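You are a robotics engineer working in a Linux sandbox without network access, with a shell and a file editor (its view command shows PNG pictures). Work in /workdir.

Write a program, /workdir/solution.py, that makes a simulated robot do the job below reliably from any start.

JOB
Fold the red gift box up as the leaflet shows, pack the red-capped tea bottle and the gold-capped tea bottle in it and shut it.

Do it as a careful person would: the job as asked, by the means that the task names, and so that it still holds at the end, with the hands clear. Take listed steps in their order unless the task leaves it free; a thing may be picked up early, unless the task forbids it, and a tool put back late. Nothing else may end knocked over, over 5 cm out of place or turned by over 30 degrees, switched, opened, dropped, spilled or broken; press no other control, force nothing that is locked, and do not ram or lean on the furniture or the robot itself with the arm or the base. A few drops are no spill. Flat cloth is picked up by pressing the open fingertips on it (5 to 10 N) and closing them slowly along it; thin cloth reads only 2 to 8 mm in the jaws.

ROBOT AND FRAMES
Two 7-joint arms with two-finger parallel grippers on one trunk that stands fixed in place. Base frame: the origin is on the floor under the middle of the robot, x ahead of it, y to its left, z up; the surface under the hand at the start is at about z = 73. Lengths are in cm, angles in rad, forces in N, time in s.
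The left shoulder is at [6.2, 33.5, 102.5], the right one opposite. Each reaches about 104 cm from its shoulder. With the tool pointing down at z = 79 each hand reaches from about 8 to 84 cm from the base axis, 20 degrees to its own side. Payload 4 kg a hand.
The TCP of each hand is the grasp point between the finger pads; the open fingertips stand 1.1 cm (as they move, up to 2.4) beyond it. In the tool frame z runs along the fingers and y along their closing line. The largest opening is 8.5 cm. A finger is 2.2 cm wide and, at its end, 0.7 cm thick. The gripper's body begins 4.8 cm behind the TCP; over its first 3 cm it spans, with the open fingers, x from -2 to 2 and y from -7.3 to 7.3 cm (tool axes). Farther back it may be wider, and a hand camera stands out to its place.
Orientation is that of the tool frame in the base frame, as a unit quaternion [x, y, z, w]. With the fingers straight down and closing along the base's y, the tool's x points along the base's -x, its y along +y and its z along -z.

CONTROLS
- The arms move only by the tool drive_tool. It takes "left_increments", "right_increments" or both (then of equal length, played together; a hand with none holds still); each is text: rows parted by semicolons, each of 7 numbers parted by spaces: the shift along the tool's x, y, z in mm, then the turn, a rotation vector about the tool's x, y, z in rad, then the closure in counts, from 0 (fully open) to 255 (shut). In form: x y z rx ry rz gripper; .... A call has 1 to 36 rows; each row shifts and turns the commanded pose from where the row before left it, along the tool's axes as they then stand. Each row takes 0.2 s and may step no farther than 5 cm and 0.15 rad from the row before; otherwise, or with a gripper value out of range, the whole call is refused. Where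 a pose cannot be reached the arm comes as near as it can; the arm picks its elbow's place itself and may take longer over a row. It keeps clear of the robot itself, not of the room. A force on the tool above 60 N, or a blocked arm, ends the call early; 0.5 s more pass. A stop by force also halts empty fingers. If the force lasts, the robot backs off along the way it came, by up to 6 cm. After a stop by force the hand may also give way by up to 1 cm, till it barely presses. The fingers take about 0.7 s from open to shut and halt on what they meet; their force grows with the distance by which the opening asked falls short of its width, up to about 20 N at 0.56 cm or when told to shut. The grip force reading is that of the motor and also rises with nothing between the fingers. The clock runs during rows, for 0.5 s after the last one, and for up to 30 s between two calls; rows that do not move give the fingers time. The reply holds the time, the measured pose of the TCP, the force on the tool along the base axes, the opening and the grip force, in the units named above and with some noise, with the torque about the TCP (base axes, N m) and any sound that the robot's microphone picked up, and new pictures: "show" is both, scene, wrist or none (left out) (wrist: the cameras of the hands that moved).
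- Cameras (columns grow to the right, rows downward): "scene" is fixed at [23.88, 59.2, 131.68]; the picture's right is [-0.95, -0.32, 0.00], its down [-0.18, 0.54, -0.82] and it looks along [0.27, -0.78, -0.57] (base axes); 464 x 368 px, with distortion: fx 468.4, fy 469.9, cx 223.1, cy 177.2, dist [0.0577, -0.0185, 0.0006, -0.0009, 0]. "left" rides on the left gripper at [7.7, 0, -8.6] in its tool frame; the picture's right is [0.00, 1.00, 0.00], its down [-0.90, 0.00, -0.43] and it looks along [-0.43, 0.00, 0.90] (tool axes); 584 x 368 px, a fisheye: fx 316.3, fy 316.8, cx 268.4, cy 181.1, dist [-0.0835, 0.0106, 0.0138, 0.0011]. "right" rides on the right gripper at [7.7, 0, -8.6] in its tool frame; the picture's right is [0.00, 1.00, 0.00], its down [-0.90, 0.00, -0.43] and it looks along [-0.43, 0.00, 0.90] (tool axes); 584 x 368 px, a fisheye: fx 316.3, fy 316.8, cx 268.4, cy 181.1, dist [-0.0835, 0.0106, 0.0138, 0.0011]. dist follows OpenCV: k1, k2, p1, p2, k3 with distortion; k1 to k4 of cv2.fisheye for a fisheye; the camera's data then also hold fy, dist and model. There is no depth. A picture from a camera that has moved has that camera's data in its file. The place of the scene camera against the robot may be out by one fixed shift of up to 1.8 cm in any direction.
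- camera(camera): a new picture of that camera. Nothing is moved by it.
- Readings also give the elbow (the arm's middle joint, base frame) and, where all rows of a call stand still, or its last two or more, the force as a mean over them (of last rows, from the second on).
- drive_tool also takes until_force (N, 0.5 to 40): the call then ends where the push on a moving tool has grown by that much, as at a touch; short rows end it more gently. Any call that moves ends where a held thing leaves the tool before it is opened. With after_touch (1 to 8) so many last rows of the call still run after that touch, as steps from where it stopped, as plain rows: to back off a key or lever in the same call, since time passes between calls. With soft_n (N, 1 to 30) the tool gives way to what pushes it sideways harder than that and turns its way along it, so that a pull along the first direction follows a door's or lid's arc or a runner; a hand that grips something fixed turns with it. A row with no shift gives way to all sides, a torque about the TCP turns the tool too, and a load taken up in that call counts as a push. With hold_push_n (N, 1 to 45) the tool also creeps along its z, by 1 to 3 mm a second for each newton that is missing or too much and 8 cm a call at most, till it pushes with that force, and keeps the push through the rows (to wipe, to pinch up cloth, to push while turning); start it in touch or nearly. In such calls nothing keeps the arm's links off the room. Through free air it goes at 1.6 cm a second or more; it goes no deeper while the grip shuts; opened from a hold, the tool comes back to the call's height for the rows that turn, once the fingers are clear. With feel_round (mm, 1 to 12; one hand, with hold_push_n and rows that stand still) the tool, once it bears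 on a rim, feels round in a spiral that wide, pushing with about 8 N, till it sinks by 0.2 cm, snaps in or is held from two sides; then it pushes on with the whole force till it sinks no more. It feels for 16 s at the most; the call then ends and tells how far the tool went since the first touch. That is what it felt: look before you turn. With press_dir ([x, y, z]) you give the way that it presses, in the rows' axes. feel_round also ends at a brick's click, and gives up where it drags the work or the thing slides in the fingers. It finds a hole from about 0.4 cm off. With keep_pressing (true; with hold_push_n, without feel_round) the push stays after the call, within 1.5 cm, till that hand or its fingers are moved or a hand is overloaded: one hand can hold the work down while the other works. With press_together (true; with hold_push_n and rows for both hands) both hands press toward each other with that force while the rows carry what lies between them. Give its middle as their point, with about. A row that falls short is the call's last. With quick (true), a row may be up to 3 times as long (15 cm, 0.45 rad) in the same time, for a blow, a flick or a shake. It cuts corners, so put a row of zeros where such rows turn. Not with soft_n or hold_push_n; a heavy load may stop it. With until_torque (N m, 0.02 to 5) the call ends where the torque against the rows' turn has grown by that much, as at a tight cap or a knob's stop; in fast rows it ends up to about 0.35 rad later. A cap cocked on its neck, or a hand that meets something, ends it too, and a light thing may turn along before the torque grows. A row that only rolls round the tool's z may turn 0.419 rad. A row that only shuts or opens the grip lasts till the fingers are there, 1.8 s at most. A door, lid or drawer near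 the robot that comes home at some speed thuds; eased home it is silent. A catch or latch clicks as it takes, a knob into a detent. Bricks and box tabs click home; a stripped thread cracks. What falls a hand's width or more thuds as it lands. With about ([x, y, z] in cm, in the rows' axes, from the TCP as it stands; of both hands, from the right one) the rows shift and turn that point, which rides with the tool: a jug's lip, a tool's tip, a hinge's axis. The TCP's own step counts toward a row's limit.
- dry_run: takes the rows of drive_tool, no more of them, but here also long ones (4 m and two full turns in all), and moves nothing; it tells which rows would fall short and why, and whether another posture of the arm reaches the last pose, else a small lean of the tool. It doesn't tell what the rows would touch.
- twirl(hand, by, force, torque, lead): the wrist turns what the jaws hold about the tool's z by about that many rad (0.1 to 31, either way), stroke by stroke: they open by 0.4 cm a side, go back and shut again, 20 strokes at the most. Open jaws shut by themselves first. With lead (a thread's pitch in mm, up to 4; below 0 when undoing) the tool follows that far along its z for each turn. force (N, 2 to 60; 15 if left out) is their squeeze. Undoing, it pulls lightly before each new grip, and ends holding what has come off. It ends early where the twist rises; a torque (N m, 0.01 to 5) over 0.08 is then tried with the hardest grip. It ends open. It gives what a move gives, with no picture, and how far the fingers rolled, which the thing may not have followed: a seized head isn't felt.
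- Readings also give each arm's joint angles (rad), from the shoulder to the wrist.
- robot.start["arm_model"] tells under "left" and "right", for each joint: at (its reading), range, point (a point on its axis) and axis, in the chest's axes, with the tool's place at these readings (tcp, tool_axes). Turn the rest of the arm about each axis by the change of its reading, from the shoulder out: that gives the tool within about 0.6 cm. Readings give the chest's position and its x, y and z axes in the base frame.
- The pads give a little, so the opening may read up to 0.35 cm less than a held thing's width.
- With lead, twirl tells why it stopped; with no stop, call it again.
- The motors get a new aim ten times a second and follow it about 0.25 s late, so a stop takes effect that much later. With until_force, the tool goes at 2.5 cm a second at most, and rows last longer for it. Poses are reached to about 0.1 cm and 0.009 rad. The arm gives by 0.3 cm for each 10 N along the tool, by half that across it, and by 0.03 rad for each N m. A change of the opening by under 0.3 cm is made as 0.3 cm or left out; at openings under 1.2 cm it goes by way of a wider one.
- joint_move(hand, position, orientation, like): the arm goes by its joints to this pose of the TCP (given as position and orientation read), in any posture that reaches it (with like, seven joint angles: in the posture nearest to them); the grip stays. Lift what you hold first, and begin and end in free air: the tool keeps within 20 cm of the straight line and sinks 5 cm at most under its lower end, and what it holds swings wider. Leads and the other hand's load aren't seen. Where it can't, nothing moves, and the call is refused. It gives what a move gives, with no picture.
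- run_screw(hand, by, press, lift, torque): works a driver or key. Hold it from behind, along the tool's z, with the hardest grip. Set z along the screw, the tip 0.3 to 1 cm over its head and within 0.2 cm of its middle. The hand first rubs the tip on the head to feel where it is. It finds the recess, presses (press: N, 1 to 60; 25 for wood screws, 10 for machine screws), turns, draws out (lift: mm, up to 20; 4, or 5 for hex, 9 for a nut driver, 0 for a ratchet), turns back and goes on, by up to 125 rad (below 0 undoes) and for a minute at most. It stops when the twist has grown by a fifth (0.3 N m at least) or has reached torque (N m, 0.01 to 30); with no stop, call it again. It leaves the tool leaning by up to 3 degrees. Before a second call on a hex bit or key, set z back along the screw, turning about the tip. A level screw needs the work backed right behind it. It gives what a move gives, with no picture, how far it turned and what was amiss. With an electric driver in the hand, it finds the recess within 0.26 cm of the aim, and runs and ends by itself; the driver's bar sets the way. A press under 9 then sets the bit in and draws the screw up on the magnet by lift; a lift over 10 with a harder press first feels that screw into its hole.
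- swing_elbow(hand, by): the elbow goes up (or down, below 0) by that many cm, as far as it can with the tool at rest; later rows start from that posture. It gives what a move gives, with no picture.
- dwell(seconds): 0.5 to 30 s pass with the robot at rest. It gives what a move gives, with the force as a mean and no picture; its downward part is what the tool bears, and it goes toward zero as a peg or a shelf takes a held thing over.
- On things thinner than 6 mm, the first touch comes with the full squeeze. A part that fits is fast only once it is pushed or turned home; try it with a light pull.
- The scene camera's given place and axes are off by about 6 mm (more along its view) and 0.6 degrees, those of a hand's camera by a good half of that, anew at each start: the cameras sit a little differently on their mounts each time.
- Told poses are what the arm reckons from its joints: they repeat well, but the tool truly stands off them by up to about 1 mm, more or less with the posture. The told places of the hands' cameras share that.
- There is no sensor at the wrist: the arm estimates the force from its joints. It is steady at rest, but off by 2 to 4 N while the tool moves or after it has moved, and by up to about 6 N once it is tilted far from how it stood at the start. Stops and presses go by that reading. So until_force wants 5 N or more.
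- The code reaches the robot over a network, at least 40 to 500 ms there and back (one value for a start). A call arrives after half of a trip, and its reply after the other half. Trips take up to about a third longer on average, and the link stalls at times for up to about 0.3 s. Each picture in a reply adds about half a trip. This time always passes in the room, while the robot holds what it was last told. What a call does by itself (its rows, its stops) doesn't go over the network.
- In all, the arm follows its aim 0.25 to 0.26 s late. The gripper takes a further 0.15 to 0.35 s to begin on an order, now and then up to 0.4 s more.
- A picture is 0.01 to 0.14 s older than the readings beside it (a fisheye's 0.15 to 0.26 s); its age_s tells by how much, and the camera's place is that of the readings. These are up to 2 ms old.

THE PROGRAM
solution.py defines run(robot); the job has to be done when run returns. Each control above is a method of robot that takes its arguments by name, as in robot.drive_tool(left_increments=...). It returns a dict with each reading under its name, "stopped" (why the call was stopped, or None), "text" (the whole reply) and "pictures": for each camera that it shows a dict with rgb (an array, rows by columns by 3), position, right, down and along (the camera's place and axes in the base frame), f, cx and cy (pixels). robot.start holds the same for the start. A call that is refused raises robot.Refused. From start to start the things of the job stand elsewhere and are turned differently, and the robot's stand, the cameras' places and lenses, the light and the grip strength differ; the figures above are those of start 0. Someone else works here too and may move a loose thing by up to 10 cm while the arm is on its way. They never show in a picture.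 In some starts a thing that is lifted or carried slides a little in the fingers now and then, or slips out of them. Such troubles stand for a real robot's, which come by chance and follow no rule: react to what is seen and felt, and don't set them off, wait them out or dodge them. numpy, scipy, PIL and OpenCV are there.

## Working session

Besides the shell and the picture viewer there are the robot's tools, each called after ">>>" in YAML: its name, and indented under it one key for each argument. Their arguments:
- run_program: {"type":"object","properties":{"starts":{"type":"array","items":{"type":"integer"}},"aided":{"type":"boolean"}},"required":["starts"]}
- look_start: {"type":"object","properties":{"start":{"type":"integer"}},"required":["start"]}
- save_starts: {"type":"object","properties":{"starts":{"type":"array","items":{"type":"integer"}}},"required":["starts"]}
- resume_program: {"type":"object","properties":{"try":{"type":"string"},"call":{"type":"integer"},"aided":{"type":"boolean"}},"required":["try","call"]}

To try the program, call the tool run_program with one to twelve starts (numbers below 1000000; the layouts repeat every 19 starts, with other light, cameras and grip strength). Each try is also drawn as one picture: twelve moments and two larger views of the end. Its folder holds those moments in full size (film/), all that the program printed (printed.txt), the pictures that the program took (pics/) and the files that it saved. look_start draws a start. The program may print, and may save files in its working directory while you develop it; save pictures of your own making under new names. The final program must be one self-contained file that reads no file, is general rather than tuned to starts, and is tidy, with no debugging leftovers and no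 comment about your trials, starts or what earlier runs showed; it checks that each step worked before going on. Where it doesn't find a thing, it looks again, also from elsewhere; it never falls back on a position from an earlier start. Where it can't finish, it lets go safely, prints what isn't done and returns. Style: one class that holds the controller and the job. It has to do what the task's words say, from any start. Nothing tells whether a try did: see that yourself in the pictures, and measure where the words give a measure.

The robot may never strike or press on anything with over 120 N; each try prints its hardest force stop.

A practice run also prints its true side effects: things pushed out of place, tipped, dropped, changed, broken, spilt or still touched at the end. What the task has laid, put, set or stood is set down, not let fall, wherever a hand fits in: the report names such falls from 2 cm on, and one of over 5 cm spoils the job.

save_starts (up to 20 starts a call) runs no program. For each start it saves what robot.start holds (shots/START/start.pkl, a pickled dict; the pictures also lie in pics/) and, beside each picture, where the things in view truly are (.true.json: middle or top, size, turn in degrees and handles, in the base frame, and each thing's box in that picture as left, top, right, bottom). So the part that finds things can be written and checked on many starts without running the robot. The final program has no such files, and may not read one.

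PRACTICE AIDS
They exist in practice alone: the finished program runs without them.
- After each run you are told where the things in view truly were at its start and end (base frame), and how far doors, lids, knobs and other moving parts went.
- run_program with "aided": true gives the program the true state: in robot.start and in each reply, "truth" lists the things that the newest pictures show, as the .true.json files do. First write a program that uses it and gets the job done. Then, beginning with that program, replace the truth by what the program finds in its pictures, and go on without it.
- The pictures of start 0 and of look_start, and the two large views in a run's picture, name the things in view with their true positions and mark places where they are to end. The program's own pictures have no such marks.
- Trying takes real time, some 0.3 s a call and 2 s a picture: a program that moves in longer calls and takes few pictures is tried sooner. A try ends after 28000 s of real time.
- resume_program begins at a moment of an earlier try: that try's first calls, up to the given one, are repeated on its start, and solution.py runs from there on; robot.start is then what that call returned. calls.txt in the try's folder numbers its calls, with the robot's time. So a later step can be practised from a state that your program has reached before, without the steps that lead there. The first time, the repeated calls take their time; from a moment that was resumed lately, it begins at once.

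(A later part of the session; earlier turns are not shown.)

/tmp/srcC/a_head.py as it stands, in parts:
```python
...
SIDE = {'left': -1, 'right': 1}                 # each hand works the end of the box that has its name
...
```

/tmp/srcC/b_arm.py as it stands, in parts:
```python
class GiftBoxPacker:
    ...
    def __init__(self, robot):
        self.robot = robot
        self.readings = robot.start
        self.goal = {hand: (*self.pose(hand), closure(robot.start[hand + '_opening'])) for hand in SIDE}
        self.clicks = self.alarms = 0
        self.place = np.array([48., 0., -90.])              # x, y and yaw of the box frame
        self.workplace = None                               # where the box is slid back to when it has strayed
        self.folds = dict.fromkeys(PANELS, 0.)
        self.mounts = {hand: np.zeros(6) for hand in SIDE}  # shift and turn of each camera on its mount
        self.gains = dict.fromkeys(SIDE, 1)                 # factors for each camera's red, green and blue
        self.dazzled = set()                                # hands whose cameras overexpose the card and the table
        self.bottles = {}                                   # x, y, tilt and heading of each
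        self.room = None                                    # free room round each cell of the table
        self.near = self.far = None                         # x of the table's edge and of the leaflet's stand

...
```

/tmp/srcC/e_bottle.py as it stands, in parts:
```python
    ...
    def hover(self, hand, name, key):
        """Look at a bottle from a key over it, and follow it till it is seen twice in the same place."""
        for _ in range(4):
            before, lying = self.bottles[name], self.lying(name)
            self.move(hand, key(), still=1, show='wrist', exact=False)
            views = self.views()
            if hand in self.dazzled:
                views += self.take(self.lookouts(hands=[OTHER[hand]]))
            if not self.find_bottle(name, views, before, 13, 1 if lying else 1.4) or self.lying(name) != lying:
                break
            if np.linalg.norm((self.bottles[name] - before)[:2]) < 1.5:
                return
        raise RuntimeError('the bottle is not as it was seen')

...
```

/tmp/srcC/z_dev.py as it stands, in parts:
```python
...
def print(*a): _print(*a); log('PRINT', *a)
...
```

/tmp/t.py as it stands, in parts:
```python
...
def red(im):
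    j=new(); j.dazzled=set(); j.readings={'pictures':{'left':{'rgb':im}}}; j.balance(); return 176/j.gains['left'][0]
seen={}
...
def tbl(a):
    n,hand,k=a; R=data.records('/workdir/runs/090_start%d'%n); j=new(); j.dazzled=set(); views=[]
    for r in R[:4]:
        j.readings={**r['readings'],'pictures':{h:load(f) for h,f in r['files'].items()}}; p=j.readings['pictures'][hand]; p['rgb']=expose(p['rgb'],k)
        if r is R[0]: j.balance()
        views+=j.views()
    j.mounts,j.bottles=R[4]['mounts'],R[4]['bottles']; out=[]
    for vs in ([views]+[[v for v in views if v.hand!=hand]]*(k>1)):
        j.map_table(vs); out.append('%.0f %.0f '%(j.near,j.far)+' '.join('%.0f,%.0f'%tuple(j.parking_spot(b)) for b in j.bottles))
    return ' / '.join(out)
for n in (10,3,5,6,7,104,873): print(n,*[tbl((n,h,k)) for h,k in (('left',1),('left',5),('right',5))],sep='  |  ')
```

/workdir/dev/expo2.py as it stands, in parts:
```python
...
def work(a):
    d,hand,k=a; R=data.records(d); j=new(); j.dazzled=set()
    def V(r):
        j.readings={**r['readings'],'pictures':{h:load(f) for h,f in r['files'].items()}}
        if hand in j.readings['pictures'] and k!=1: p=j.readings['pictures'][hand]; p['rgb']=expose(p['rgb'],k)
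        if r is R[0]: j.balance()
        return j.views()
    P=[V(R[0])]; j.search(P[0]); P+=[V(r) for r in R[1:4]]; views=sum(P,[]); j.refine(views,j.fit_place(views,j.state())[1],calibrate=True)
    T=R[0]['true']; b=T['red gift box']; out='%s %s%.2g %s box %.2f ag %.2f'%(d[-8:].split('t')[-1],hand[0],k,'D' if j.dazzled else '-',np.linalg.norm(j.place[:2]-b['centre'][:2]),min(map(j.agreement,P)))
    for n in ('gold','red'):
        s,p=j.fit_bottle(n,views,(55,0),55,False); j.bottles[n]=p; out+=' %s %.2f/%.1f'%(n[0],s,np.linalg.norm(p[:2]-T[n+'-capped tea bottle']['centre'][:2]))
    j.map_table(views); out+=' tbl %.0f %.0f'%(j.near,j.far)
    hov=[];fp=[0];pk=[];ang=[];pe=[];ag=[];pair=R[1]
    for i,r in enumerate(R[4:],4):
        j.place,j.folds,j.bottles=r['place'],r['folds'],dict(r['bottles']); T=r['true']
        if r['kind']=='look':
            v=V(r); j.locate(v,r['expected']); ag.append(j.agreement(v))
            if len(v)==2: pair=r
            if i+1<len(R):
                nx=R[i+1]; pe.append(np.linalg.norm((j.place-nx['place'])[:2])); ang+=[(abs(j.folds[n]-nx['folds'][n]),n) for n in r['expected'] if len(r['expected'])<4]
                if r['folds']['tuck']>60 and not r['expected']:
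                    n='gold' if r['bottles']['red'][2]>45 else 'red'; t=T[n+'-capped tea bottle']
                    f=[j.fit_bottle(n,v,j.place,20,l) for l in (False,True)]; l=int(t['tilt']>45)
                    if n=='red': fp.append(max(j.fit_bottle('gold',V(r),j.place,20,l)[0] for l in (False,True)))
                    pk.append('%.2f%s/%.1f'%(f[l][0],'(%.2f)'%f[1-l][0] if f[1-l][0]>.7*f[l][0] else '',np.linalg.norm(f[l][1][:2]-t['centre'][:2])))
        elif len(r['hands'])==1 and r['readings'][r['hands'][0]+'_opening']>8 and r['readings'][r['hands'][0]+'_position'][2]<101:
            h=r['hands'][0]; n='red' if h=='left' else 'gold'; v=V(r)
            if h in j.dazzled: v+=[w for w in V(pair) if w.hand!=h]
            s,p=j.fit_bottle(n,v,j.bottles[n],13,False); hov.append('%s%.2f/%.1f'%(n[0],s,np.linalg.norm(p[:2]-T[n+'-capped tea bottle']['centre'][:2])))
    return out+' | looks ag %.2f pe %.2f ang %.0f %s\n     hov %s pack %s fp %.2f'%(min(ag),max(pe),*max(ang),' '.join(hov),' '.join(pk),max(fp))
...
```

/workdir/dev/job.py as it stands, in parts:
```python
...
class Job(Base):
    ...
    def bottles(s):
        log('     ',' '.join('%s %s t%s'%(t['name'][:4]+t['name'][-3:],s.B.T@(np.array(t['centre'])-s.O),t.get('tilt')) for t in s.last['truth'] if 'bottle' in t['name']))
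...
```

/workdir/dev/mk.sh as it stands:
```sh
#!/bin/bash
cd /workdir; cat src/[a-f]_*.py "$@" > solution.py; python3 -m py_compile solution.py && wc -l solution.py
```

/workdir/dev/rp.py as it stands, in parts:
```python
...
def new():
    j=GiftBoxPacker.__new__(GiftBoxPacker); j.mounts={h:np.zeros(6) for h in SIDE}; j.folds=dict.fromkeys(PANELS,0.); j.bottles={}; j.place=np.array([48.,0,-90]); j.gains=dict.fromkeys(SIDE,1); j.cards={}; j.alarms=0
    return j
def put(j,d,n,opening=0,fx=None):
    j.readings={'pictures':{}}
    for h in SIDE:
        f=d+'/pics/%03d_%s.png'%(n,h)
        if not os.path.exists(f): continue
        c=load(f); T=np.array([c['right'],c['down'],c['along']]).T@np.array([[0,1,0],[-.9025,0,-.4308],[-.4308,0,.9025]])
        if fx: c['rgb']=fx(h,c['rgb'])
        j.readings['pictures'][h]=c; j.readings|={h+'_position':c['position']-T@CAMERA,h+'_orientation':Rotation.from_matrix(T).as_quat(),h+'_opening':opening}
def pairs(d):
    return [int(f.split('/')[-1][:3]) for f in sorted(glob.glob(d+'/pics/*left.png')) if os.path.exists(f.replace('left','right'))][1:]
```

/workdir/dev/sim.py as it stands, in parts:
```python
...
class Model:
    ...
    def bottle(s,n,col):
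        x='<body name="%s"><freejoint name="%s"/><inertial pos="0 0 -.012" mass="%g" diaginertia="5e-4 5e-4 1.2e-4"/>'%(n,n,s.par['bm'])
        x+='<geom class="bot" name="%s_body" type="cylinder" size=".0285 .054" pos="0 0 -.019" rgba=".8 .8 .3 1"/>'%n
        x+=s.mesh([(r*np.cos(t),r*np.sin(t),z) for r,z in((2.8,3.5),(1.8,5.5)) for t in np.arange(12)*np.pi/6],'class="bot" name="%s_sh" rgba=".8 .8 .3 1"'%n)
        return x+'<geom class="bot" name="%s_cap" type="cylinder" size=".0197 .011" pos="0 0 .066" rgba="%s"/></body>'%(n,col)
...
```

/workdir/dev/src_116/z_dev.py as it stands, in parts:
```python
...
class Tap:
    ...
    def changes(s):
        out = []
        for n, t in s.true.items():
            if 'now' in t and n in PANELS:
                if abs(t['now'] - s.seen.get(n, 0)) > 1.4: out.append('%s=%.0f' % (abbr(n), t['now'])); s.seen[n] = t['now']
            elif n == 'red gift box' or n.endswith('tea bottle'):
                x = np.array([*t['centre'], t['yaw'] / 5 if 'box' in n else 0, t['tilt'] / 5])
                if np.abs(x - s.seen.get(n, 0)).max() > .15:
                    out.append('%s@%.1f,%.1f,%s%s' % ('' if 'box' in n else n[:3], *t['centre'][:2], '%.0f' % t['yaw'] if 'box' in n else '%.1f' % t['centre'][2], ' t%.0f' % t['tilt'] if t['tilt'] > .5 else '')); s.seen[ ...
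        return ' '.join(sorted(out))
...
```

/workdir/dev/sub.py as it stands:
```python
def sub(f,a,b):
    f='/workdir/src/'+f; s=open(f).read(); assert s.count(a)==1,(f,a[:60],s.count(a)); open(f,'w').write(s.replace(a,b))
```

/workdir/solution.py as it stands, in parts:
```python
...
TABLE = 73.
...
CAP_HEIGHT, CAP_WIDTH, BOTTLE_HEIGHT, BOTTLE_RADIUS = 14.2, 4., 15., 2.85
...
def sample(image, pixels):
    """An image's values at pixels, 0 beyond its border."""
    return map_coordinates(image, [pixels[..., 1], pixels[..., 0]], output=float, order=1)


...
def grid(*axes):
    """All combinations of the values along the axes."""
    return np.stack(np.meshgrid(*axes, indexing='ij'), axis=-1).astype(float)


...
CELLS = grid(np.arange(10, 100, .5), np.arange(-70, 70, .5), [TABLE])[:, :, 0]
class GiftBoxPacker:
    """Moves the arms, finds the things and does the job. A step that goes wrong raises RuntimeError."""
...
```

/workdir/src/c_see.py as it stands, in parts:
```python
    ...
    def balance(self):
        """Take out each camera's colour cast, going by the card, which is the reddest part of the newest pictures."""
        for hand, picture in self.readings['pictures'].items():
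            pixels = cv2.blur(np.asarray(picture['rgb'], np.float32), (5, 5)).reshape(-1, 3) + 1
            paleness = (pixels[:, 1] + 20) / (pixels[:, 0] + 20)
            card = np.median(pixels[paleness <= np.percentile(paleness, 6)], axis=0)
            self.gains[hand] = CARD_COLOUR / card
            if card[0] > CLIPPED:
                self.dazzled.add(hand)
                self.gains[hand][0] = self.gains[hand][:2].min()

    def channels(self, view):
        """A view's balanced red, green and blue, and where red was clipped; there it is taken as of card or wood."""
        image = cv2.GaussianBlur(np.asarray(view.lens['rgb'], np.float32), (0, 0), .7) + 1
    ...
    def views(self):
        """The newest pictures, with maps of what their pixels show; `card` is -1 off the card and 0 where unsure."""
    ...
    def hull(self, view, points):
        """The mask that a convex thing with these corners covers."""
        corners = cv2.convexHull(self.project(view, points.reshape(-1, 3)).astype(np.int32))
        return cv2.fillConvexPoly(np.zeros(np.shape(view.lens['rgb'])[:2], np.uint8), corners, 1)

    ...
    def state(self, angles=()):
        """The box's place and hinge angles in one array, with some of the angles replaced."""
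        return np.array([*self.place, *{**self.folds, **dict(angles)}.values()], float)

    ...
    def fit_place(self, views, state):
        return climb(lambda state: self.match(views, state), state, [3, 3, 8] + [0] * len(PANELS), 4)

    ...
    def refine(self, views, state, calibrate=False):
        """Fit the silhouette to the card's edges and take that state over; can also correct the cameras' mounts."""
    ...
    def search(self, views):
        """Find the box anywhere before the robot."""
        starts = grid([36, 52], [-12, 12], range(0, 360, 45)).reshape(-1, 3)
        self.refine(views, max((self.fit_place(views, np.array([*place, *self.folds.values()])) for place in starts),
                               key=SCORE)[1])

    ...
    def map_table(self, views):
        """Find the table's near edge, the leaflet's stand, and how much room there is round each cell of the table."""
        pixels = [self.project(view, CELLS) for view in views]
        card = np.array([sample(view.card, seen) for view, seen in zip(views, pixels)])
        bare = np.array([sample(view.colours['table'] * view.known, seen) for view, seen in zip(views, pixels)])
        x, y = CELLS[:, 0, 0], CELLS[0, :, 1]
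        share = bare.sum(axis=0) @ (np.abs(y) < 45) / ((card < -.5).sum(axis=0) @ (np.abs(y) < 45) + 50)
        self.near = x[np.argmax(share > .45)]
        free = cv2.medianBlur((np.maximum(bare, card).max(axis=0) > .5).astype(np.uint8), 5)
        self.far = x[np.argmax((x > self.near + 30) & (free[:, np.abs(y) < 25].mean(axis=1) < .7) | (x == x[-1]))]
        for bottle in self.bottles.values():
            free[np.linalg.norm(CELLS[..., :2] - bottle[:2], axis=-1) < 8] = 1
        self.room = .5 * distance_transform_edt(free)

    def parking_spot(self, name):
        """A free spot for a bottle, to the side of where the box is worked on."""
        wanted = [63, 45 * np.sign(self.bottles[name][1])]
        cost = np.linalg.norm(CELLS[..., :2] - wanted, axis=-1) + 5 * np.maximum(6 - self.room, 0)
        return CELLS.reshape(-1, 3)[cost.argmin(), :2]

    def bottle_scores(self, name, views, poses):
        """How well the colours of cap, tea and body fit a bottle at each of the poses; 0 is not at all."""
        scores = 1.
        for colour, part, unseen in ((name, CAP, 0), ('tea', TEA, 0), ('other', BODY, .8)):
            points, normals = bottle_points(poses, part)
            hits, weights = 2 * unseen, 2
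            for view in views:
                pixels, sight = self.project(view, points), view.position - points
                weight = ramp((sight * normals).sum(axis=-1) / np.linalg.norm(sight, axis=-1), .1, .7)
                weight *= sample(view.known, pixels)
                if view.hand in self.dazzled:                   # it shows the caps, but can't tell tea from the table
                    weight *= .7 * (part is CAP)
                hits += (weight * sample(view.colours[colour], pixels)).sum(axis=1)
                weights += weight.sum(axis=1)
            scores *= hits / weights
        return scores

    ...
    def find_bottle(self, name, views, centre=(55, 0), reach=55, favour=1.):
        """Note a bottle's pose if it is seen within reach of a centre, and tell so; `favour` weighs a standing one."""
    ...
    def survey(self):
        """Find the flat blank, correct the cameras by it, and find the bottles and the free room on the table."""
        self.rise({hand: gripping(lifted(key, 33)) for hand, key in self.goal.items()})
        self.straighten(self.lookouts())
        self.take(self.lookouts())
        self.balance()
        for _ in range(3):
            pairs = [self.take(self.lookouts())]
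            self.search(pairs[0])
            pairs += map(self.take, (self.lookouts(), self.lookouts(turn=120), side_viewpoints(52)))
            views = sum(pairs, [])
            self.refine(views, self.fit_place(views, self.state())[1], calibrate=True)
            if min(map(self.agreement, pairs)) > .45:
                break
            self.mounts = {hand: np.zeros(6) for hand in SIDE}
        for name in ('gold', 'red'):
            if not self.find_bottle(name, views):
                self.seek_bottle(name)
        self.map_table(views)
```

```bash
cd /workdir/dev && python3 - <<'E'
from sub import sub
sub('b_arm.py',"""        self.dazzled = set()                                # hands whose cameras overexpose the card and the table
""","""        self.dazzled = None                                 # the hand whose camera overexposes the table, if any
""")
sub('c_see.py',"""                self.dazzled.add(hand)
                self.gains[hand][0] = self.gains[hand][:2].min()
""","""                self.gains[hand][0] = self.gains[hand][:2].min()
        brighter = min(SIDE, key=lambda hand: self.gains[hand][0])
        self.dazzled = brighter if self.gains[brighter][0] < .78 else None
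""")
sub('c_see.py',"if view.hand in self.dazzled:  ","if view.hand == self.dazzled:  ")
sub('e_bottle.py',"if hand in self.dazzled:","if hand == self.dazzled:")
sub('c_see.py',"        self.map_table(views)\n","        self.map_table([view for view in views if view.hand != self.dazzled])\n")
E
sed -i 's/j.dazzled=set()/j.dazzled=None/; s/if h in j.dazzled/if h==j.dazzled/; s/j.map_table(views)/j.map_table([v for v in views if v.hand!=j.dazzled])/' expo2.py
sed -i "s/j.mounts,j.bottles=R\[4\]\['mounts'\],R\[4\]\['bottles'\]/j.mounts,j.bottles=R[5]['mounts'],R[5]['bottles']/; s/for r in R\[:4\]/for r in R[:5]/; s/^for n in (10,3,5,6,7,104,873)/for n in (10,3,4,5,6,7,12,14,21,104,813,873)/" /tmp/t.py; python3 /tmp/t.py | tail -12; timeout 400 python3 expo2.py 10,5,104 l1.6,r1.75,l2,r2 | sed 's/| looks.*//' | paste - - | sed 's/0\././g; s/  */ /g; s/box.*ag ...//'
```

```text
10 l1.6 -  g .48/.1 r .56/.2 tbl 35 85 	 hov g.45/.2 r.43/.1 r.44/.1 r.38/.2 g.44/.2 g.43/.2 pack .41/.3 .48/.1 .52/.3 .32/.2 .48/.1 .38/.4 fp .00
10 r1.8 D  g .42/.1 r .52/.2 tbl 35 85 	 hov g.33/.2 r.44/.2 r.43/.1 r.38/.2 g.34/.2 g.28/.4 pack .48/.4 .50/.2 .53/.3 .27/.5 .51/.2 .37/.5 fp .01
10 l2 D  g .45/.1 r .52/.3 tbl 35 85 	 hov g.45/.2 r.44/.2 r.37/.3 r.33/.2 g.44/.2 g.43/.2 pack .32/.3 .41/.3 .45/.1 .44/.2 .39/.1 .34/.0 fp .01
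10 r2 D  g .42/.1 r .51/.2 tbl 35 85 	 hov g.33/.2 r.43/.2 r.43/.1 r.38/.2 g.34/.2 g.28/.1 pack .47/.4 .50/.2 .53/.3 .27/.3 .51/.2 .37/.5 fp .01
5 l1.6 D  g .53/.3 r .40/.1 tbl 30 80 	 hov g.47/.1 r.34/.3 r.34/.6 r.32/.1 g.45/.2 g.43/.2 pack .31/.1 .39/.6 .52/.6 .53/.2 .39/.2 .36/.2 fp .01
5 r1.8 D  g .34/.3 r .41/.1 tbl 30 80 	 hov g.27/.1 r.38/.3 r.42/.1 r.36/.1 g.33/.4 g.35/.3 pack .48/.2 .47/.3 .54/.4 .33/.3 .51/.3 .37/.3 fp .01
5 l2 D  g .53/.3 r .39/.2 tbl 30 80 	 hov g.46/.1 r.34/.3 r.33/.6 r.30/.1 g.45/.2 g.43/.2 pack .30/.1 .38/.7 .52/.6 .54/.2 .39/.2 .36/.2 fp .01
5 r2 D  g .34/.3 r .41/.1 tbl 30 80 	 hov g.26/.2 r.38/.3 r.42/.1 r.36/.1 g.33/.4 g.35/.3 pack .47/.2 .47/.2 .54/.4 .32/.3 .51/.3 .37/.3 fp .01
104 l1.6 -  g .27/.8 r .50/.3 tbl 30 80 	 hov g.35/.1 r.43/.1 r.46/.2 r.37/.2 g.34/.3 g.37/.2 pack .37/.2 .43/.4 .43/.2 .38/.3 .47/.2 .20/.7 fp .01
104 r1.8 -  g .29/.9 r .46/.3 tbl 30 80 	 hov g.26/.1 r.44/.1 r.46/.2 r.38/.2 g.24/.3 g.37/.2 pack .28/.2 .42/.3 .44/.2 .32/.4 .46/.2 .30/.2 fp .01
104 l2 D  g .22/.7 r .43/.2 tbl 30 80 	 hov g.34/.1 r.37/.1 r.39/.3 r.30/.2 g.34/.3 g.37/.2 pack .31/.3 .43/.7 .37/.5 .49/.3 .37/.3 .33/1.6 fp .01
104 r2 D  g .31/1.0 r .63/.3 tbl 30 80 	 hov g.21/.8 r.44/.1 r.46/.2 r.38/.2 g.25/.4 g.27/.3 pack .44/.1 .44/.1 .43/.3 .29/.5 .50/.1 .27/.1 fp .01Traceback (most recent call last):
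  File "/tmp/t.py", line 9, in <module>
    if os.path.exists(f): seen[d.split('start')[1],h[0]]=round(float(red(load(f)['rgb'])))
                                                                     ~~~^^^^^^^^^^^^^^^^
  File "/tmp/t.py", line 4, in red
    j=new(); j.dazzled=set(); j.readings={'pictures':{'left':{'rgb':im}}}; j.balance(); return 176/j.gains['left'][0]
                                                                           ~~~~~~~~~^^
  File "<string>", line 383, in balance
  File "<string>", line 383, in <lambda>
TypeError: 'int' object is not subscriptable
```

```bash
cd /workdir/dev && python3 - <<'E'
from sub import sub
sub('b_arm.py',"self.gains = dict.fromkeys(SIDE, 1)                 #","self.gains = {hand: np.ones(3) for hand in SIDE}    #")
E
python3 /tmp/t.py | tail -12
```

```text
Traceback (most recent call last):
  File "/tmp/t.py", line 9, in <module>
    if os.path.exists(f): seen[d.split('start')[1],h[0]]=round(float(red(load(f)['rgb'])))
                                                                     ~~~^^^^^^^^^^^^^^^^
  File "/tmp/t.py", line 4, in red
    j=new(); j.dazzled=set(); j.readings={'pictures':{'left':{'rgb':im}}}; j.balance(); return 176/j.gains['left'][0]
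                                                                           ~~~~~~~~~^^
  File "<string>", line 383, in balance
  File "<string>", line 383, in <lambda>
TypeError: 'int' object is not subscriptable
```

```bash
cd /workdir/dev && sed -i 's/j.gains=dict.fromkeys(SIDE,1)/j.gains={h:np.ones(3) for h in SIDE}; j.dazzled=None/' rp.py && python3 /tmp/t.py | tail -12
```

```text
10  |  35 85 63,-44 63,45  |  35 85 63,-44 63,45 / 35 85 63,-44 63,45  |  35 85 63,-44 63,45 / 34 85 56,-44 63,45
3  |  30 80 63,-40 63,45  |  30 91 63,-45 63,45 / 30 80 63,-39 63,45  |  30 92 63,-45 63,45 / 30 80 63,-40 63,45
4  |  30 80 63,-44 63,45  |  30 80 63,-44 63,45 / 30 80 63,-44 63,45  |  30 80 63,-44 63,45 / 30 80 63,-44 63,45
5  |  30 80 63,-44 63,45  |  20 80 63,-44 63,45 / 30 80 63,-44 63,45  |  30 80 63,-44 63,45 / 30 80 63,-44 63,45
6  |  25 75 63,-45 63,45  |  25 75 63,-45 63,45 / 25 75 63,-45 63,45  |  25 100 63,-45 63,45 / 25 75 63,-45 63,45
7  |  30 80 63,-39 63,45  |  30 80 63,-39 63,45 / 30 80 63,-39 64,48  |  30 80 63,-39 63,45 / 30 80 63,-39 63,45
12  |  25 75 63,-44 63,45  |  25 76 63,-44 63,45 / 25 75 63,-44 63,45  |  25 76 63,-44 63,45 / 25 75 56,-44 63,45
14  |  25 75 63,-44 63,45  |  25 75 63,-44 63,45 / 25 75 63,-44 63,45  |  25 89 63,-44 63,45 / 25 75 63,-44 63,45
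21  |  30 80 63,-40 63,45  |  30 100 63,-45 63,45 / 30 80 63,-39 58,46  |  30 80 63,-40 63,45 / 30 80 63,-40 63,45
104  |  30 80 63,-44 63,45  |  30 80 63,-44 63,45 / 30 80 63,-44 63,45  |  30 80 63,-45 63,45 / 30 80 63,-44 63,45
813  |  35 85 63,-44 63,45  |  35 85 63,-44 63,45 / 35 85 63,-44 63,45  |  35 85 63,-44 63,45 / 34 85 68,-44 63,45
873  |  30 80 63,-45 63,45  |  30 80 63,-45 63,45 / 30 80 63,-45 63,45  |  30 80 63,-45 63,45 / 30 80 63,-45 63,45
```

```bash
cd /workdir/dev && python3 - <<'E'
from sub import sub
sub('c_see.py','''        """A free spot for a bottle, to the side of where the box is worked on."""
        wanted = [63, 45 * np.sign(self.bottles[name][1])]
        cost = np.linalg.norm(CELLS[..., :2] - wanted, axis=-1) + 5 * np.maximum(6 - self.room, 0)
''','''        """A free spot for a bottle, to the side of where the box is worked on and beyond where the arms reach in."""
        off = CELLS[..., :2] - [63, 45 * np.sign(self.bottles[name][1])]
        cost = np.linalg.norm(off, axis=-1) + 3 * np.maximum(-off[..., 0], 0) + 5 * np.maximum(6 - self.room, 0)
''')
E
python3 /tmp/t.py | tail -12 | sed -E 's/\|  [^|/]*\//|/g'; cd .. && dev/mk.sh && awk 'length>120' solution.py
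```

```text
10  |  35 85 63,-44 63,45  | 35 85 63,-44 63,45  | 34 85 63,-33 63,45
3  |  30 80 63,-40 63,45  | 30 80 63,-39 63,45  | 30 80 63,-40 63,45
4  |  30 80 63,-44 63,45  | 30 80 63,-44 63,45  | 30 80 63,-44 63,45
5  |  30 80 63,-44 63,45  | 30 80 63,-44 63,45  | 30 80 63,-44 63,45
6  |  25 75 63,-45 63,45  | 25 75 63,-45 63,45  | 25 75 63,-45 63,45
7  |  30 80 63,-39 63,45  | 30 80 63,-39 64,48  | 30 80 63,-39 63,45
12  |  25 75 63,-44 63,45  | 25 75 63,-44 63,45  | 25 75 74,-44 63,45
14  |  25 75 63,-44 63,45  | 25 75 63,-44 63,45  | 25 75 63,-44 63,45
21  |  30 80 63,-40 63,45  | 30 80 63,-39 63,54  | 30 80 63,-40 63,45
104  |  30 80 63,-44 63,45  | 30 80 63,-44 63,45  | 30 80 63,-44 63,45
813  |  35 85 63,-44 63,45  | 35 85 63,-44 63,45  | 34 85 68,-44 63,45
873  |  30 80 63,-45 63,45  | 30 80 63,-45 63,45  | 30 80 63,-45 63,45
1359 solution.py
```

```bash
cd /workdir/dev && python3 - <<'E'
from sub import sub
sub('c_see.py','''        for bottle in self.bottles.values():
            free[np.linalg.norm(CELLS[..., :2] - bottle[:2], axis=-1) < 8] = 1
''','''        for bottle in self.bottles.values():                    # what a bottle hides in every view counts as free
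            block = grid([-5, 5], [-5, 5], [0, BOTTLE_HEIGHT]) + [*bottle[:2], TABLE]
            behind = np.array([sample(self.hull(view, block), seen) > 0 for view, seen in zip(views, pixels)])
            free |= behind.any(axis=0) & (behind | (card == 0)).all(axis=0)
''')
E
python3 /tmp/t.py | tail -12 | sed -E 's/\|  [^|/]*\//|/g'; cd .. && dev/mk.sh && awk 'length>120' solution.py
```

```text
10  |  35 85 63,-44 63,45  | 35 85 63,-44 63,45  | 34 85 63,-45 63,45
3  |  30 80 63,-40 63,45  | 30 80 63,-39 63,45  | 30 80 63,-40 63,45
4  |  30 80 63,-44 63,45  | 30 80 63,-44 63,45  | 30 80 63,-44 63,45
5  |  30 80 63,-44 63,45  | 30 80 63,-44 63,45  | 30 80 63,-44 63,45
6  |  25 75 63,-45 63,45  | 25 75 63,-45 63,45  | 25 75 63,-45 63,45
7  |  30 80 63,-39 63,45  | 30 80 63,-39 63,45  | 30 80 63,-39 63,45
12  |  25 75 63,-44 63,45  | 25 75 63,-44 63,45  | 25 75 63,-45 63,45
14  |  25 75 63,-44 63,45  | 25 75 63,-44 63,45  | 25 75 63,-44 63,45
21  |  30 80 63,-40 63,45  | 30 80 63,-39 63,45  | 30 80 63,-40 63,45
104  |  30 80 63,-44 63,45  | 30 80 63,-44 63,45  | 30 80 63,-44 63,45
813  |  35 85 63,-45 63,45  | 35 85 63,-44 63,45  | 34 85 63,-45 63,45
873  |  30 80 63,-45 63,45  | 30 80 63,-45 63,45  | 30 80 63,-45 63,45
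1361 solution.py
```

```bash
cd /workdir/dev && cat > surv2.py <<'E'
from rp import *
def work(d):
    j=new(); N=pairs(d); put(j,d,N[0]); j.balance()
    def V(n): put(j,d,n); return j.views()
    P=[V(N[1])]; j.search(P[0]); P+=[V(n) for n in N[2:5]]; views=sum(P,[]); j.refine(views,j.fit_place(views,j.state())[1],calibrate=True)
    ok=[j.find_bottle(n,views) for n in ('gold','red')]
    j.map_table([v for v in views if v.hand!=j.dazzled])
    return '%s %s %.1f %.1f '%(d[-4:],j.dazzled,j.near,j.far)+' '.join('%.1f,%.1f'%tuple(j.parking_spot(b)) for b in j.bottles)
from multiprocessing import Pool
for o in Pool(2).imap(work,sorted(glob.glob('/workdir/runs/11[67]_*'))): print(o)
E
python3 surv2.py > /tmp/new.txt; SRC=/workdir/dev/src_116 python3 surv2.py > /tmp/old.txt; paste /tmp/old.txt /tmp/new.txt; cd ..; ls runs/117_start1065/pics/*.png | tail -40 | xargs -n1 basename | tr '\n' ' '
```

```text
1050 None 30.0 80.5 63.0,-44.5 63.0,45.0	1050 None 30.0 80.5 63.0,-44.5 63.0,45.0
1051 None 25.0 75.0 63.0,-45.0 63.0,45.0	1051 None 25.0 75.0 63.0,-45.0 63.0,45.0
1052 None 29.5 80.0 63.0,-39.0 63.0,45.0	1052 None 29.5 80.0 63.0,-39.0 63.0,45.0
1053 None 24.5 75.5 63.0,-44.5 63.0,45.0	1053 None 24.5 75.5 63.0,-44.5 63.0,45.0
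1054 None 30.0 80.0 63.0,-44.5 63.0,45.0	1054 None 30.0 80.0 63.0,-44.5 63.0,45.0
1055 None 34.5 85.0 63.0,-44.5 63.0,45.0	1055 None 34.5 85.0 63.0,-44.5 63.0,45.0
1056 None 34.5 84.5 63.0,-44.0 63.0,45.0	1056 None 34.5 84.5 63.0,-44.0 63.0,45.0
1057 None 25.0 75.0 63.0,-44.5 63.0,45.0	1057 None 25.0 75.0 63.0,-44.5 63.0,45.0
1058 None 34.5 85.0 63.0,-45.0 63.0,45.0	1058 None 34.5 85.0 63.0,-45.0 63.0,45.0
1059 None 25.0 75.0 63.0,-44.5 63.0,45.0	1059 None 25.0 75.0 63.0,-44.5 63.0,45.0
1060 None 35.0 85.0 63.0,-44.5 63.0,45.0	1060 None 35.0 85.0 63.0,-44.5 63.0,45.0
1061 None 25.0 75.0 63.0,-45.0 63.0,45.0	1061 None 25.0 75.0 63.0,-45.0 63.0,45.0
1062 None 29.5 79.5 63.0,-45.0 63.0,45.0	1062 None 29.5 79.5 63.0,-45.0 63.0,45.0
1063 None 29.5 80.0 63.0,-45.0 63.0,45.0	1063 None 29.5 80.0 63.0,-45.0 63.0,45.0
1064 None 20.0 69.5 63.0,-45.0 63.0,45.0	1064 None 20.0 69.5 63.0,-45.0 63.0,45.0
1065 None 25.0 75.0 63.0,-44.5 63.0,45.0	1065 None 25.0 75.0 63.0,-44.5 63.0,45.0
1066 None 30.0 80.0 63.0,-39.5 63.0,45.0	1066 left 30.0 80.0 63.0,-39.0 63.0,45.0
1067 None 30.0 80.5 63.0,45.0	1067 left 30.0 80.5 63.0,-39.0 63.0,45.0
1068 None 30.0 80.5 63.0,-44.5 63.0,45.0	1068 None 30.0 80.5 63.0,-44.5 63.0,45.0
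394_right.png 395_left.png 395_right.png 409_left.png 409_right.png 410_left.png 422_left.png 422_right.png 423_left.png 426_right.png 435_left.png 435_right.png 438_left.png 447_left.png 447_right.png 448_right.png 460_left.png 460_right.png 461_right.png 473_left.png 473_right.png 474_right.png 477_left.png 483_left.png 483_right.png 484_right.png 487_left.png 496_left.png 496_right.png 499_left.png 508_left.png 508_right.png 509_left.png 509_right.png 520_left.png 520_right.png 521_left.png 521_right.png 539_left.png 539_right.png 
```

>>> run_program:
  starts: [1067,6067,1066]

```text
start 1067: the program ran to its end; ended at 1258 s after 485 calls; force stops 0; side effects: none; picture: runs/125_start1067/film.png
truly, at the start (base frame, cm): red gift box middle [44.4, 3.2, 73.1], turned -121.0 degrees; red-capped tea bottle middle [58.1, 43.1, 80.3], turned -9.0 degrees; red gift box inside top [44.8, 2.9, 73.3], turned -121.0 degrees; gold-capped tea bottle middle [65.6, -23.6, 80.3], turned -139.0 degrees; gold bottle cap middle [65.6, -23.6, 87.2], turned -139.0 degrees; red bottle cap middle [58.1, 43.1, 87.2], turned -9.0 degrees; red gift box left inner wall middle [55.0, 20.5, 73.1], turned to 0.0 degrees (shut 90.0, open 0.0); red gift box left wall top middle [53.1, 17.4, 73.1], turned to 0.0 degrees (shut 90.0, open 0.0); red gift box left outer wall middle [51.2, 14.3, 73.1], turned to 0.0 degrees (shut 90.0, open 0.0); red gift box left front ear middle [42.4, 18.8, 73.1], turned to -0.0 degrees (shut 90.0, open 0.0); red gift box right lid wing middle [55.9, -16.7, 73.1], turned to 0.0 degrees (shut 90.0, open 0.0); red gift box right back ear middle [46.5, -12.5, 73.1], turned to 0.0 degrees (shut 90.0, open 0.0); red gift box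 back wall middle [53.0, -2.1, 73.1], turned to -0.0 degrees (shut 90.0, open 0.0); red gift box lid middle [61.5, -7.2, 73.1], turned to -0.0 degrees (shut 90.0, open 0.0); red gift box left back ear middle [59.3, 8.5, 73.1], turned to 0.0 degrees (shut 90.0, open 0.0); red gift box front wall middle [35.9, 8.4, 73.1], turned to 0.0 degrees (shut 90.0, open 0.0)
truly, at the end (base frame, cm): red gift box left wall top middle [51.2, 9.4, 79.8], turned to 92.8 degrees (shut 90.0, open 0.0); red gift box right wall top middle [50.4, -9.3, 79.8], turned to 92.6 degrees (shut 90.0, open 0.0); red gift box left lid wing middle [51.2, 8.6, 77.1], turned to 89.1 degrees (shut 90.0, open 0.0); red gift box left outer wall middle [51.3, 9.7, 76.5], turned to 89.6 degrees (shut 90.0, open 0.0); red gift box left inner wall middle [51.2, 9.0, 76.5], turned to 86.5 degrees (shut 90.0, open 0.0); red gift box right lid wing middle [50.5, -8.5, 77.1], turned to 89.1 degrees (shut 90.0, open 0.0); red gift box right outer wall middle [50.4, -9.6, 76.5], turned to 89.6 degrees (shut 90.0, open 0.0); red gift box right inner wall middle [50.4, -8.9, 76.5], turned to 86.7 degrees (shut 90.0, open 0.0); red gift box lid middle [50.9, 0.0, 79.6], turned to 90.9 degrees (shut 90.0, open 0.0); red gift box front wall middle [44.1, 0.3, 76.5], turned to 89.3 degrees (shut 90.0, open 0.0); red gift box back wall middle [57.5, -0.2, 76.5], turned to 91.1 degrees (shut 90.0, open 0.0)
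truly, parts that move: red gift box left inner wall turns from 90 (shut) to 0 (open) degrees: 0 at the start, 0 to 154.6 on the way, 86.5 at the end; red gift box left wall top turns from 90 (shut) to 0 (open) degrees: 0 at the start, 0 to 93 on the way, 92.8 at the end; red gift box left outer wall turns from 90 (shut) to 0 (open) degrees: 0 at the start, 0 to 90.5 on the way, 89.6 at the end; red gift box left front ear turns from 90 (shut) to 0 (open) degrees: -0 at the start, -1.1 to 151 on the way, 89.6 at the end; red gift box right lid wing turns from 90 (shut) to 0 (open) degrees: 0 at the start, -2.8 to 146 on the way, 89.1 at the end; red gift box right back ear turns from 90 (shut) to 0 (open) degrees: 0 at the start, -0.8 to 146 on the way, 89.6 at the end; red gift box back wall turns from 90 (shut) to 0 (open) degrees: -0 at the start, -0 to 134.8 on the way, 91.1 at the end; red gift box lid turns from 90 (shut) to 0 (open) degrees: -0 at the start, -107.5 to 90.9 on the way, 90.9 at the end
The box is folded up, packed with both bottles and shut.

start 6067: the program ran to its end; ended at 1246 s after 485 calls; force stops 0; side effects: none; picture: runs/125_start6067/film.png
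truly, at the start (base frame, cm): red gift box middle [38.4, -10.1, 73.1], turned -91.0 degrees; red-capped tea bottle middle [50.7, 30.4, 80.3], turned -56.0 degrees; red gift box inside top [38.8, -10.1, 73.3], turned -91.0 degrees; gold-capped tea bottle middle [49.0, -41.9, 80.3], turned 115.0 degrees; gold bottle cap middle [49.0, -41.9, 87.2], turned 115.0 degrees; red bottle cap middle [50.7, 30.4, 87.2], turned -56.0 degrees; red gift box right back ear middle [48.1, -22.7, 73.1], turned to 0.0 degrees (shut 90.0, open 0.0); red gift box right wall top middle [38.0, -26.8, 73.1], turned to 0.0 degrees (shut 90.0, open 0.0); red gift box right outer wall middle [38.1, -23.1, 73.1], turned to 0.0 degrees (shut 90.0, open 0.0); red gift box right inner wall middle [38.0, -30.4, 73.1], turned to 0.0 degrees (shut 90.0, open 0.0); red gift box right lid wing middle [58.2, -21.6, 73.1], turned to 0.0 degrees (shut 90.0, open 0.0); red gift box left inner wall middle [38.9, 10.2, 73.1], turned to 0.0 degrees (shut 90.0, open 0.0); red gift box left wall top middle [38.8, 6.6, 73.1], turned to 0.0 degrees (shut 90.0, open 0.0); red gift box back wall middle [48.5, -10.4, 73.1], turned to -0.0 degrees (shut 90.0, open 0.0); red gift box left back ear middle [48.6, 2.0, 73.1], turned to 0.0 degrees (shut 90.0, open 0.0); red gift box left outer wall middle [38.7, 2.9, 73.1], turned to 0.0 degrees (shut 90.0, open 0.0)
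truly, at the end (base frame, cm): red gift box left wall top middle [51.7, 9.0, 79.8], turned to 93.0 degrees (shut 90.0, open 0.0); red gift box right wall top middle [50.9, -9.6, 79.8], turned to 91.0 degrees (shut 90.0, open 0.0); red gift box left lid wing middle [51.6, 8.3, 77.1], turned to 89.1 degrees (shut 90.0, open 0.0); red gift box left outer wall middle [51.7, 9.4, 76.5], turned to 89.6 degrees (shut 90.0, open 0.0); red gift box left inner wall middle [51.7, 8.7, 76.5], turned to 86.4 degrees (shut 90.0, open 0.0); red gift box right lid wing middle [50.9, -8.8, 77.1], turned to 89.1 degrees (shut 90.0, open 0.0); red gift box right outer wall middle [50.9, -9.9, 76.5], turned to 89.6 degrees (shut 90.0, open 0.0); red gift box right inner wall middle [50.9, -9.2, 76.5], turned to 88.4 degrees (shut 90.0, open 0.0); red gift box lid middle [51.3, -0.3, 79.6], turned to 90.9 degrees (shut 90.0, open 0.0); red gift box front wall middle [44.5, 0.0, 76.5], turned to 89.3 degrees (shut 90.0, open 0.0); red gift box back wall middle [57.9, -0.5, 76.5], turned to 91.1 degrees (shut 90.0, open 0.0); gift box leaflet middle [84.1, -10.0, 86.3], turned -90.0 degrees
truly, parts that move: red gift box right back ear turns from 90 (shut) to 0 (open) degrees: 0 at the start, -0.5 to 147.3 on the way, 89.6 at the end; red gift box right wall top turns from 90 (shut) to 0 (open) degrees: 0 at the start, 0 to 92.6 on the way, 91 at the end; red gift box right outer wall turns from 90 (shut) to 0 (open) degrees: 0 at the start, -0.1 to 90.5 on the way, 89.6 at the end; red gift box right inner wall turns from 90 (shut) to 0 (open) degrees: 0 at the start, 0 to 154.7 on the way, 88.4 at the end; red gift box right lid wing turns from 90 (shut) to 0 (open) degrees: 0 at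 the start, -3.1 to 148.2 on the way, 89.1 at the end; red gift box left inner wall turns from 90 (shut) to 0 (open) degrees: 0 at the start, 0 to 154.6 on the way, 86.4 at the end; red gift box left wall top turns from 90 (shut) to 0 (open) degrees: 0 at the start, 0 to 93.1 on the way, 93 at the end; red gift box back wall turns from 90 (shut) to 0 (open) degrees: -0 at the start, -0 to 134.5 on the way, 91.1 at the end
The box is folded up, packed with both bottles and shut.

start 1066: the program ran to its end; ended at 1146 s after 471 calls; force stops 0; side effects: none; picture: runs/125_start1066/film.png
truly, at the start (base frame, cm): red gift box middle [46.3, 5.5, 73.1], turned -88.0 degrees; red-capped tea bottle middle [64.8, 30.3, 80.3], turned 122.0 degrees; red gift box inside top [46.7, 5.5, 73.3], turned -88.0 degrees; gold-capped tea bottle middle [43.6, -25.8, 80.3], turned -37.0 degrees; gold bottle cap middle [43.6, -25.8, 87.2], turned -37.0 degrees; red bottle cap middle [64.8, 30.3, 87.2], turned 122.0 degrees; red gift box right inner wall middle [46.9, -14.9, 73.1], turned to 0.0 degrees (shut 90.0, open 0.0); red gift box right wall top middle [46.8, -11.2, 73.1], turned to 0.0 degrees (shut 90.0, open 0.0); red gift box right outer wall middle [46.6, -7.5, 73.1], turned to 0.0 degrees (shut 90.0, open 0.0); red gift box right back ear middle [56.5, -6.6, 73.1], turned to 0.0 degrees (shut 90.0, open 0.0); red gift box left inner wall middle [45.7, 25.8, 73.1], turned to 0.0 degrees (shut 90.0, open 0.0); red gift box left wall top middle [45.8, 22.1, 73.1], turned to 0.0 degrees (shut 90.0, open 0.0); red gift box right front ear middle [36.7, -7.1, 73.1], turned to -0.0 degrees (shut 90.0, open 0.0); red gift box left outer wall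 middle [45.9, 18.4, 73.1], turned to 0.0 degrees (shut 90.0, open 0.0); red gift box right lid wing middle [66.7, -5.0, 73.1], turned to 0.0 degrees (shut 90.0, open 0.0); red gift box left back ear middle [55.8, 18.1, 73.1], turned to 0.0 degrees (shut 90.0, open 0.0)
truly, at the end (base frame, cm): red gift box left wall top middle [51.3, 8.9, 79.9], turned to 86.6 degrees (shut 90.0, open 0.0); red gift box right wall top middle [50.9, -9.8, 79.9], turned to 87.2 degrees (shut 90.0, open 0.0); red gift box left lid wing middle [51.3, 8.1, 77.1], turned to 89.1 degrees (shut 90.0, open 0.0); red gift box left outer wall middle [51.3, 9.2, 76.5], turned to 89.6 degrees (shut 90.0, open 0.0); red gift box left inner wall middle [51.3, 8.5, 76.6], turned to 92.8 degrees (shut 90.0, open 0.0); red gift box right lid wing middle [50.9, -9.0, 77.1], turned to 89.1 degrees (shut 90.0, open 0.0); red gift box right outer wall middle [50.9, -10.1, 76.5], turned to 89.6 degrees (shut 90.0, open 0.0); red gift box right inner wall middle [50.9, -9.4, 76.6], turned to 92.2 degrees (shut 90.0, open 0.0); red gift box lid middle [51.2, -0.4, 79.6], turned to 90.9 degrees (shut 90.0, open 0.0); red gift box front wall middle [44.4, -0.3, 76.5], turned to 89.3 degrees (shut 90.0, open 0.0); red gift box back wall middle [57.8, -0.6, 76.5], turned to 91.1 degrees (shut 90.0, open 0.0)
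truly, parts that move: red gift box right inner wall turns from 90 (shut) to 0 (open) degrees: 0 at the start, 0 to 153.7 on the way, 92.2 at the end; red gift box right wall top turns from 90 (shut) to 0 (open) degrees: 0 at the start, 0 to 88.8 on the way, 87.2 at the end; red gift box right outer wall turns from 90 (shut) to 0 (open) degrees: 0 at the start, -0.1 to 90.5 on the way, 89.6 at the end; red gift box right back ear turns from 90 (shut) to 0 (open) degrees: 0 at the start, -0.1 to 147.1 on the way, 89.6 at the end; red gift box left inner wall turns from 90 (shut) to 0 (open) degrees: 0 at the start, 0 to 152.7 on the way, 92.8 at the end; red gift box left wall top turns from 90 (shut) to 0 (open) degrees: 0 at the start, 0 to 87.8 on the way, 86.6 at the end; red gift box right front ear turns from 90 (shut) to 0 (open) degrees: -0 at the start, -0 to 147.4 on the way, 89.6 at the end; red gift box left outer wall turns from 90 (shut) to 0 (open) degrees: 0 at the start, 0 to 90.5 on the way, 89.6 at the end
The box is folded up, packed with both bottles and shut.
```

```bash
cd /workdir && cp solution.py dev/final_v4.py && cp -r src dev/src_125 && cat > dev/r_expo.py <<'E'


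class Bright:
    def __init__(s, robot): s.r = robot; s.start = robot.start; s.Refused = robot.Refused
    def __getattr__(s, name):
        def call(**kw):
            r = getattr(s.r, name)(**kw); p = (r.get('pictures') or {}).get('right')
            if p:
                x = np.asarray(p['rgb']) / 255.; l = np.where(x < .04045, x / 12.92, ((x + .055) / 1.055) ** 2.4) * 4.3
                p['rgb'] = np.uint8(np.clip(np.where(l < .0031308, 12.92 * l, 1.055 * l ** (1 / 2.4) - .055), 0, 1) * 255 + .5)
            return r
        return call
def run(robot):
    j = GiftBoxPacker(Bright(robot)); j.run(); print('dazzled', j.dazzled, j.gains)
E
dev/mk.sh dev/r_expo.py
```

```text
1375 solution.py
```

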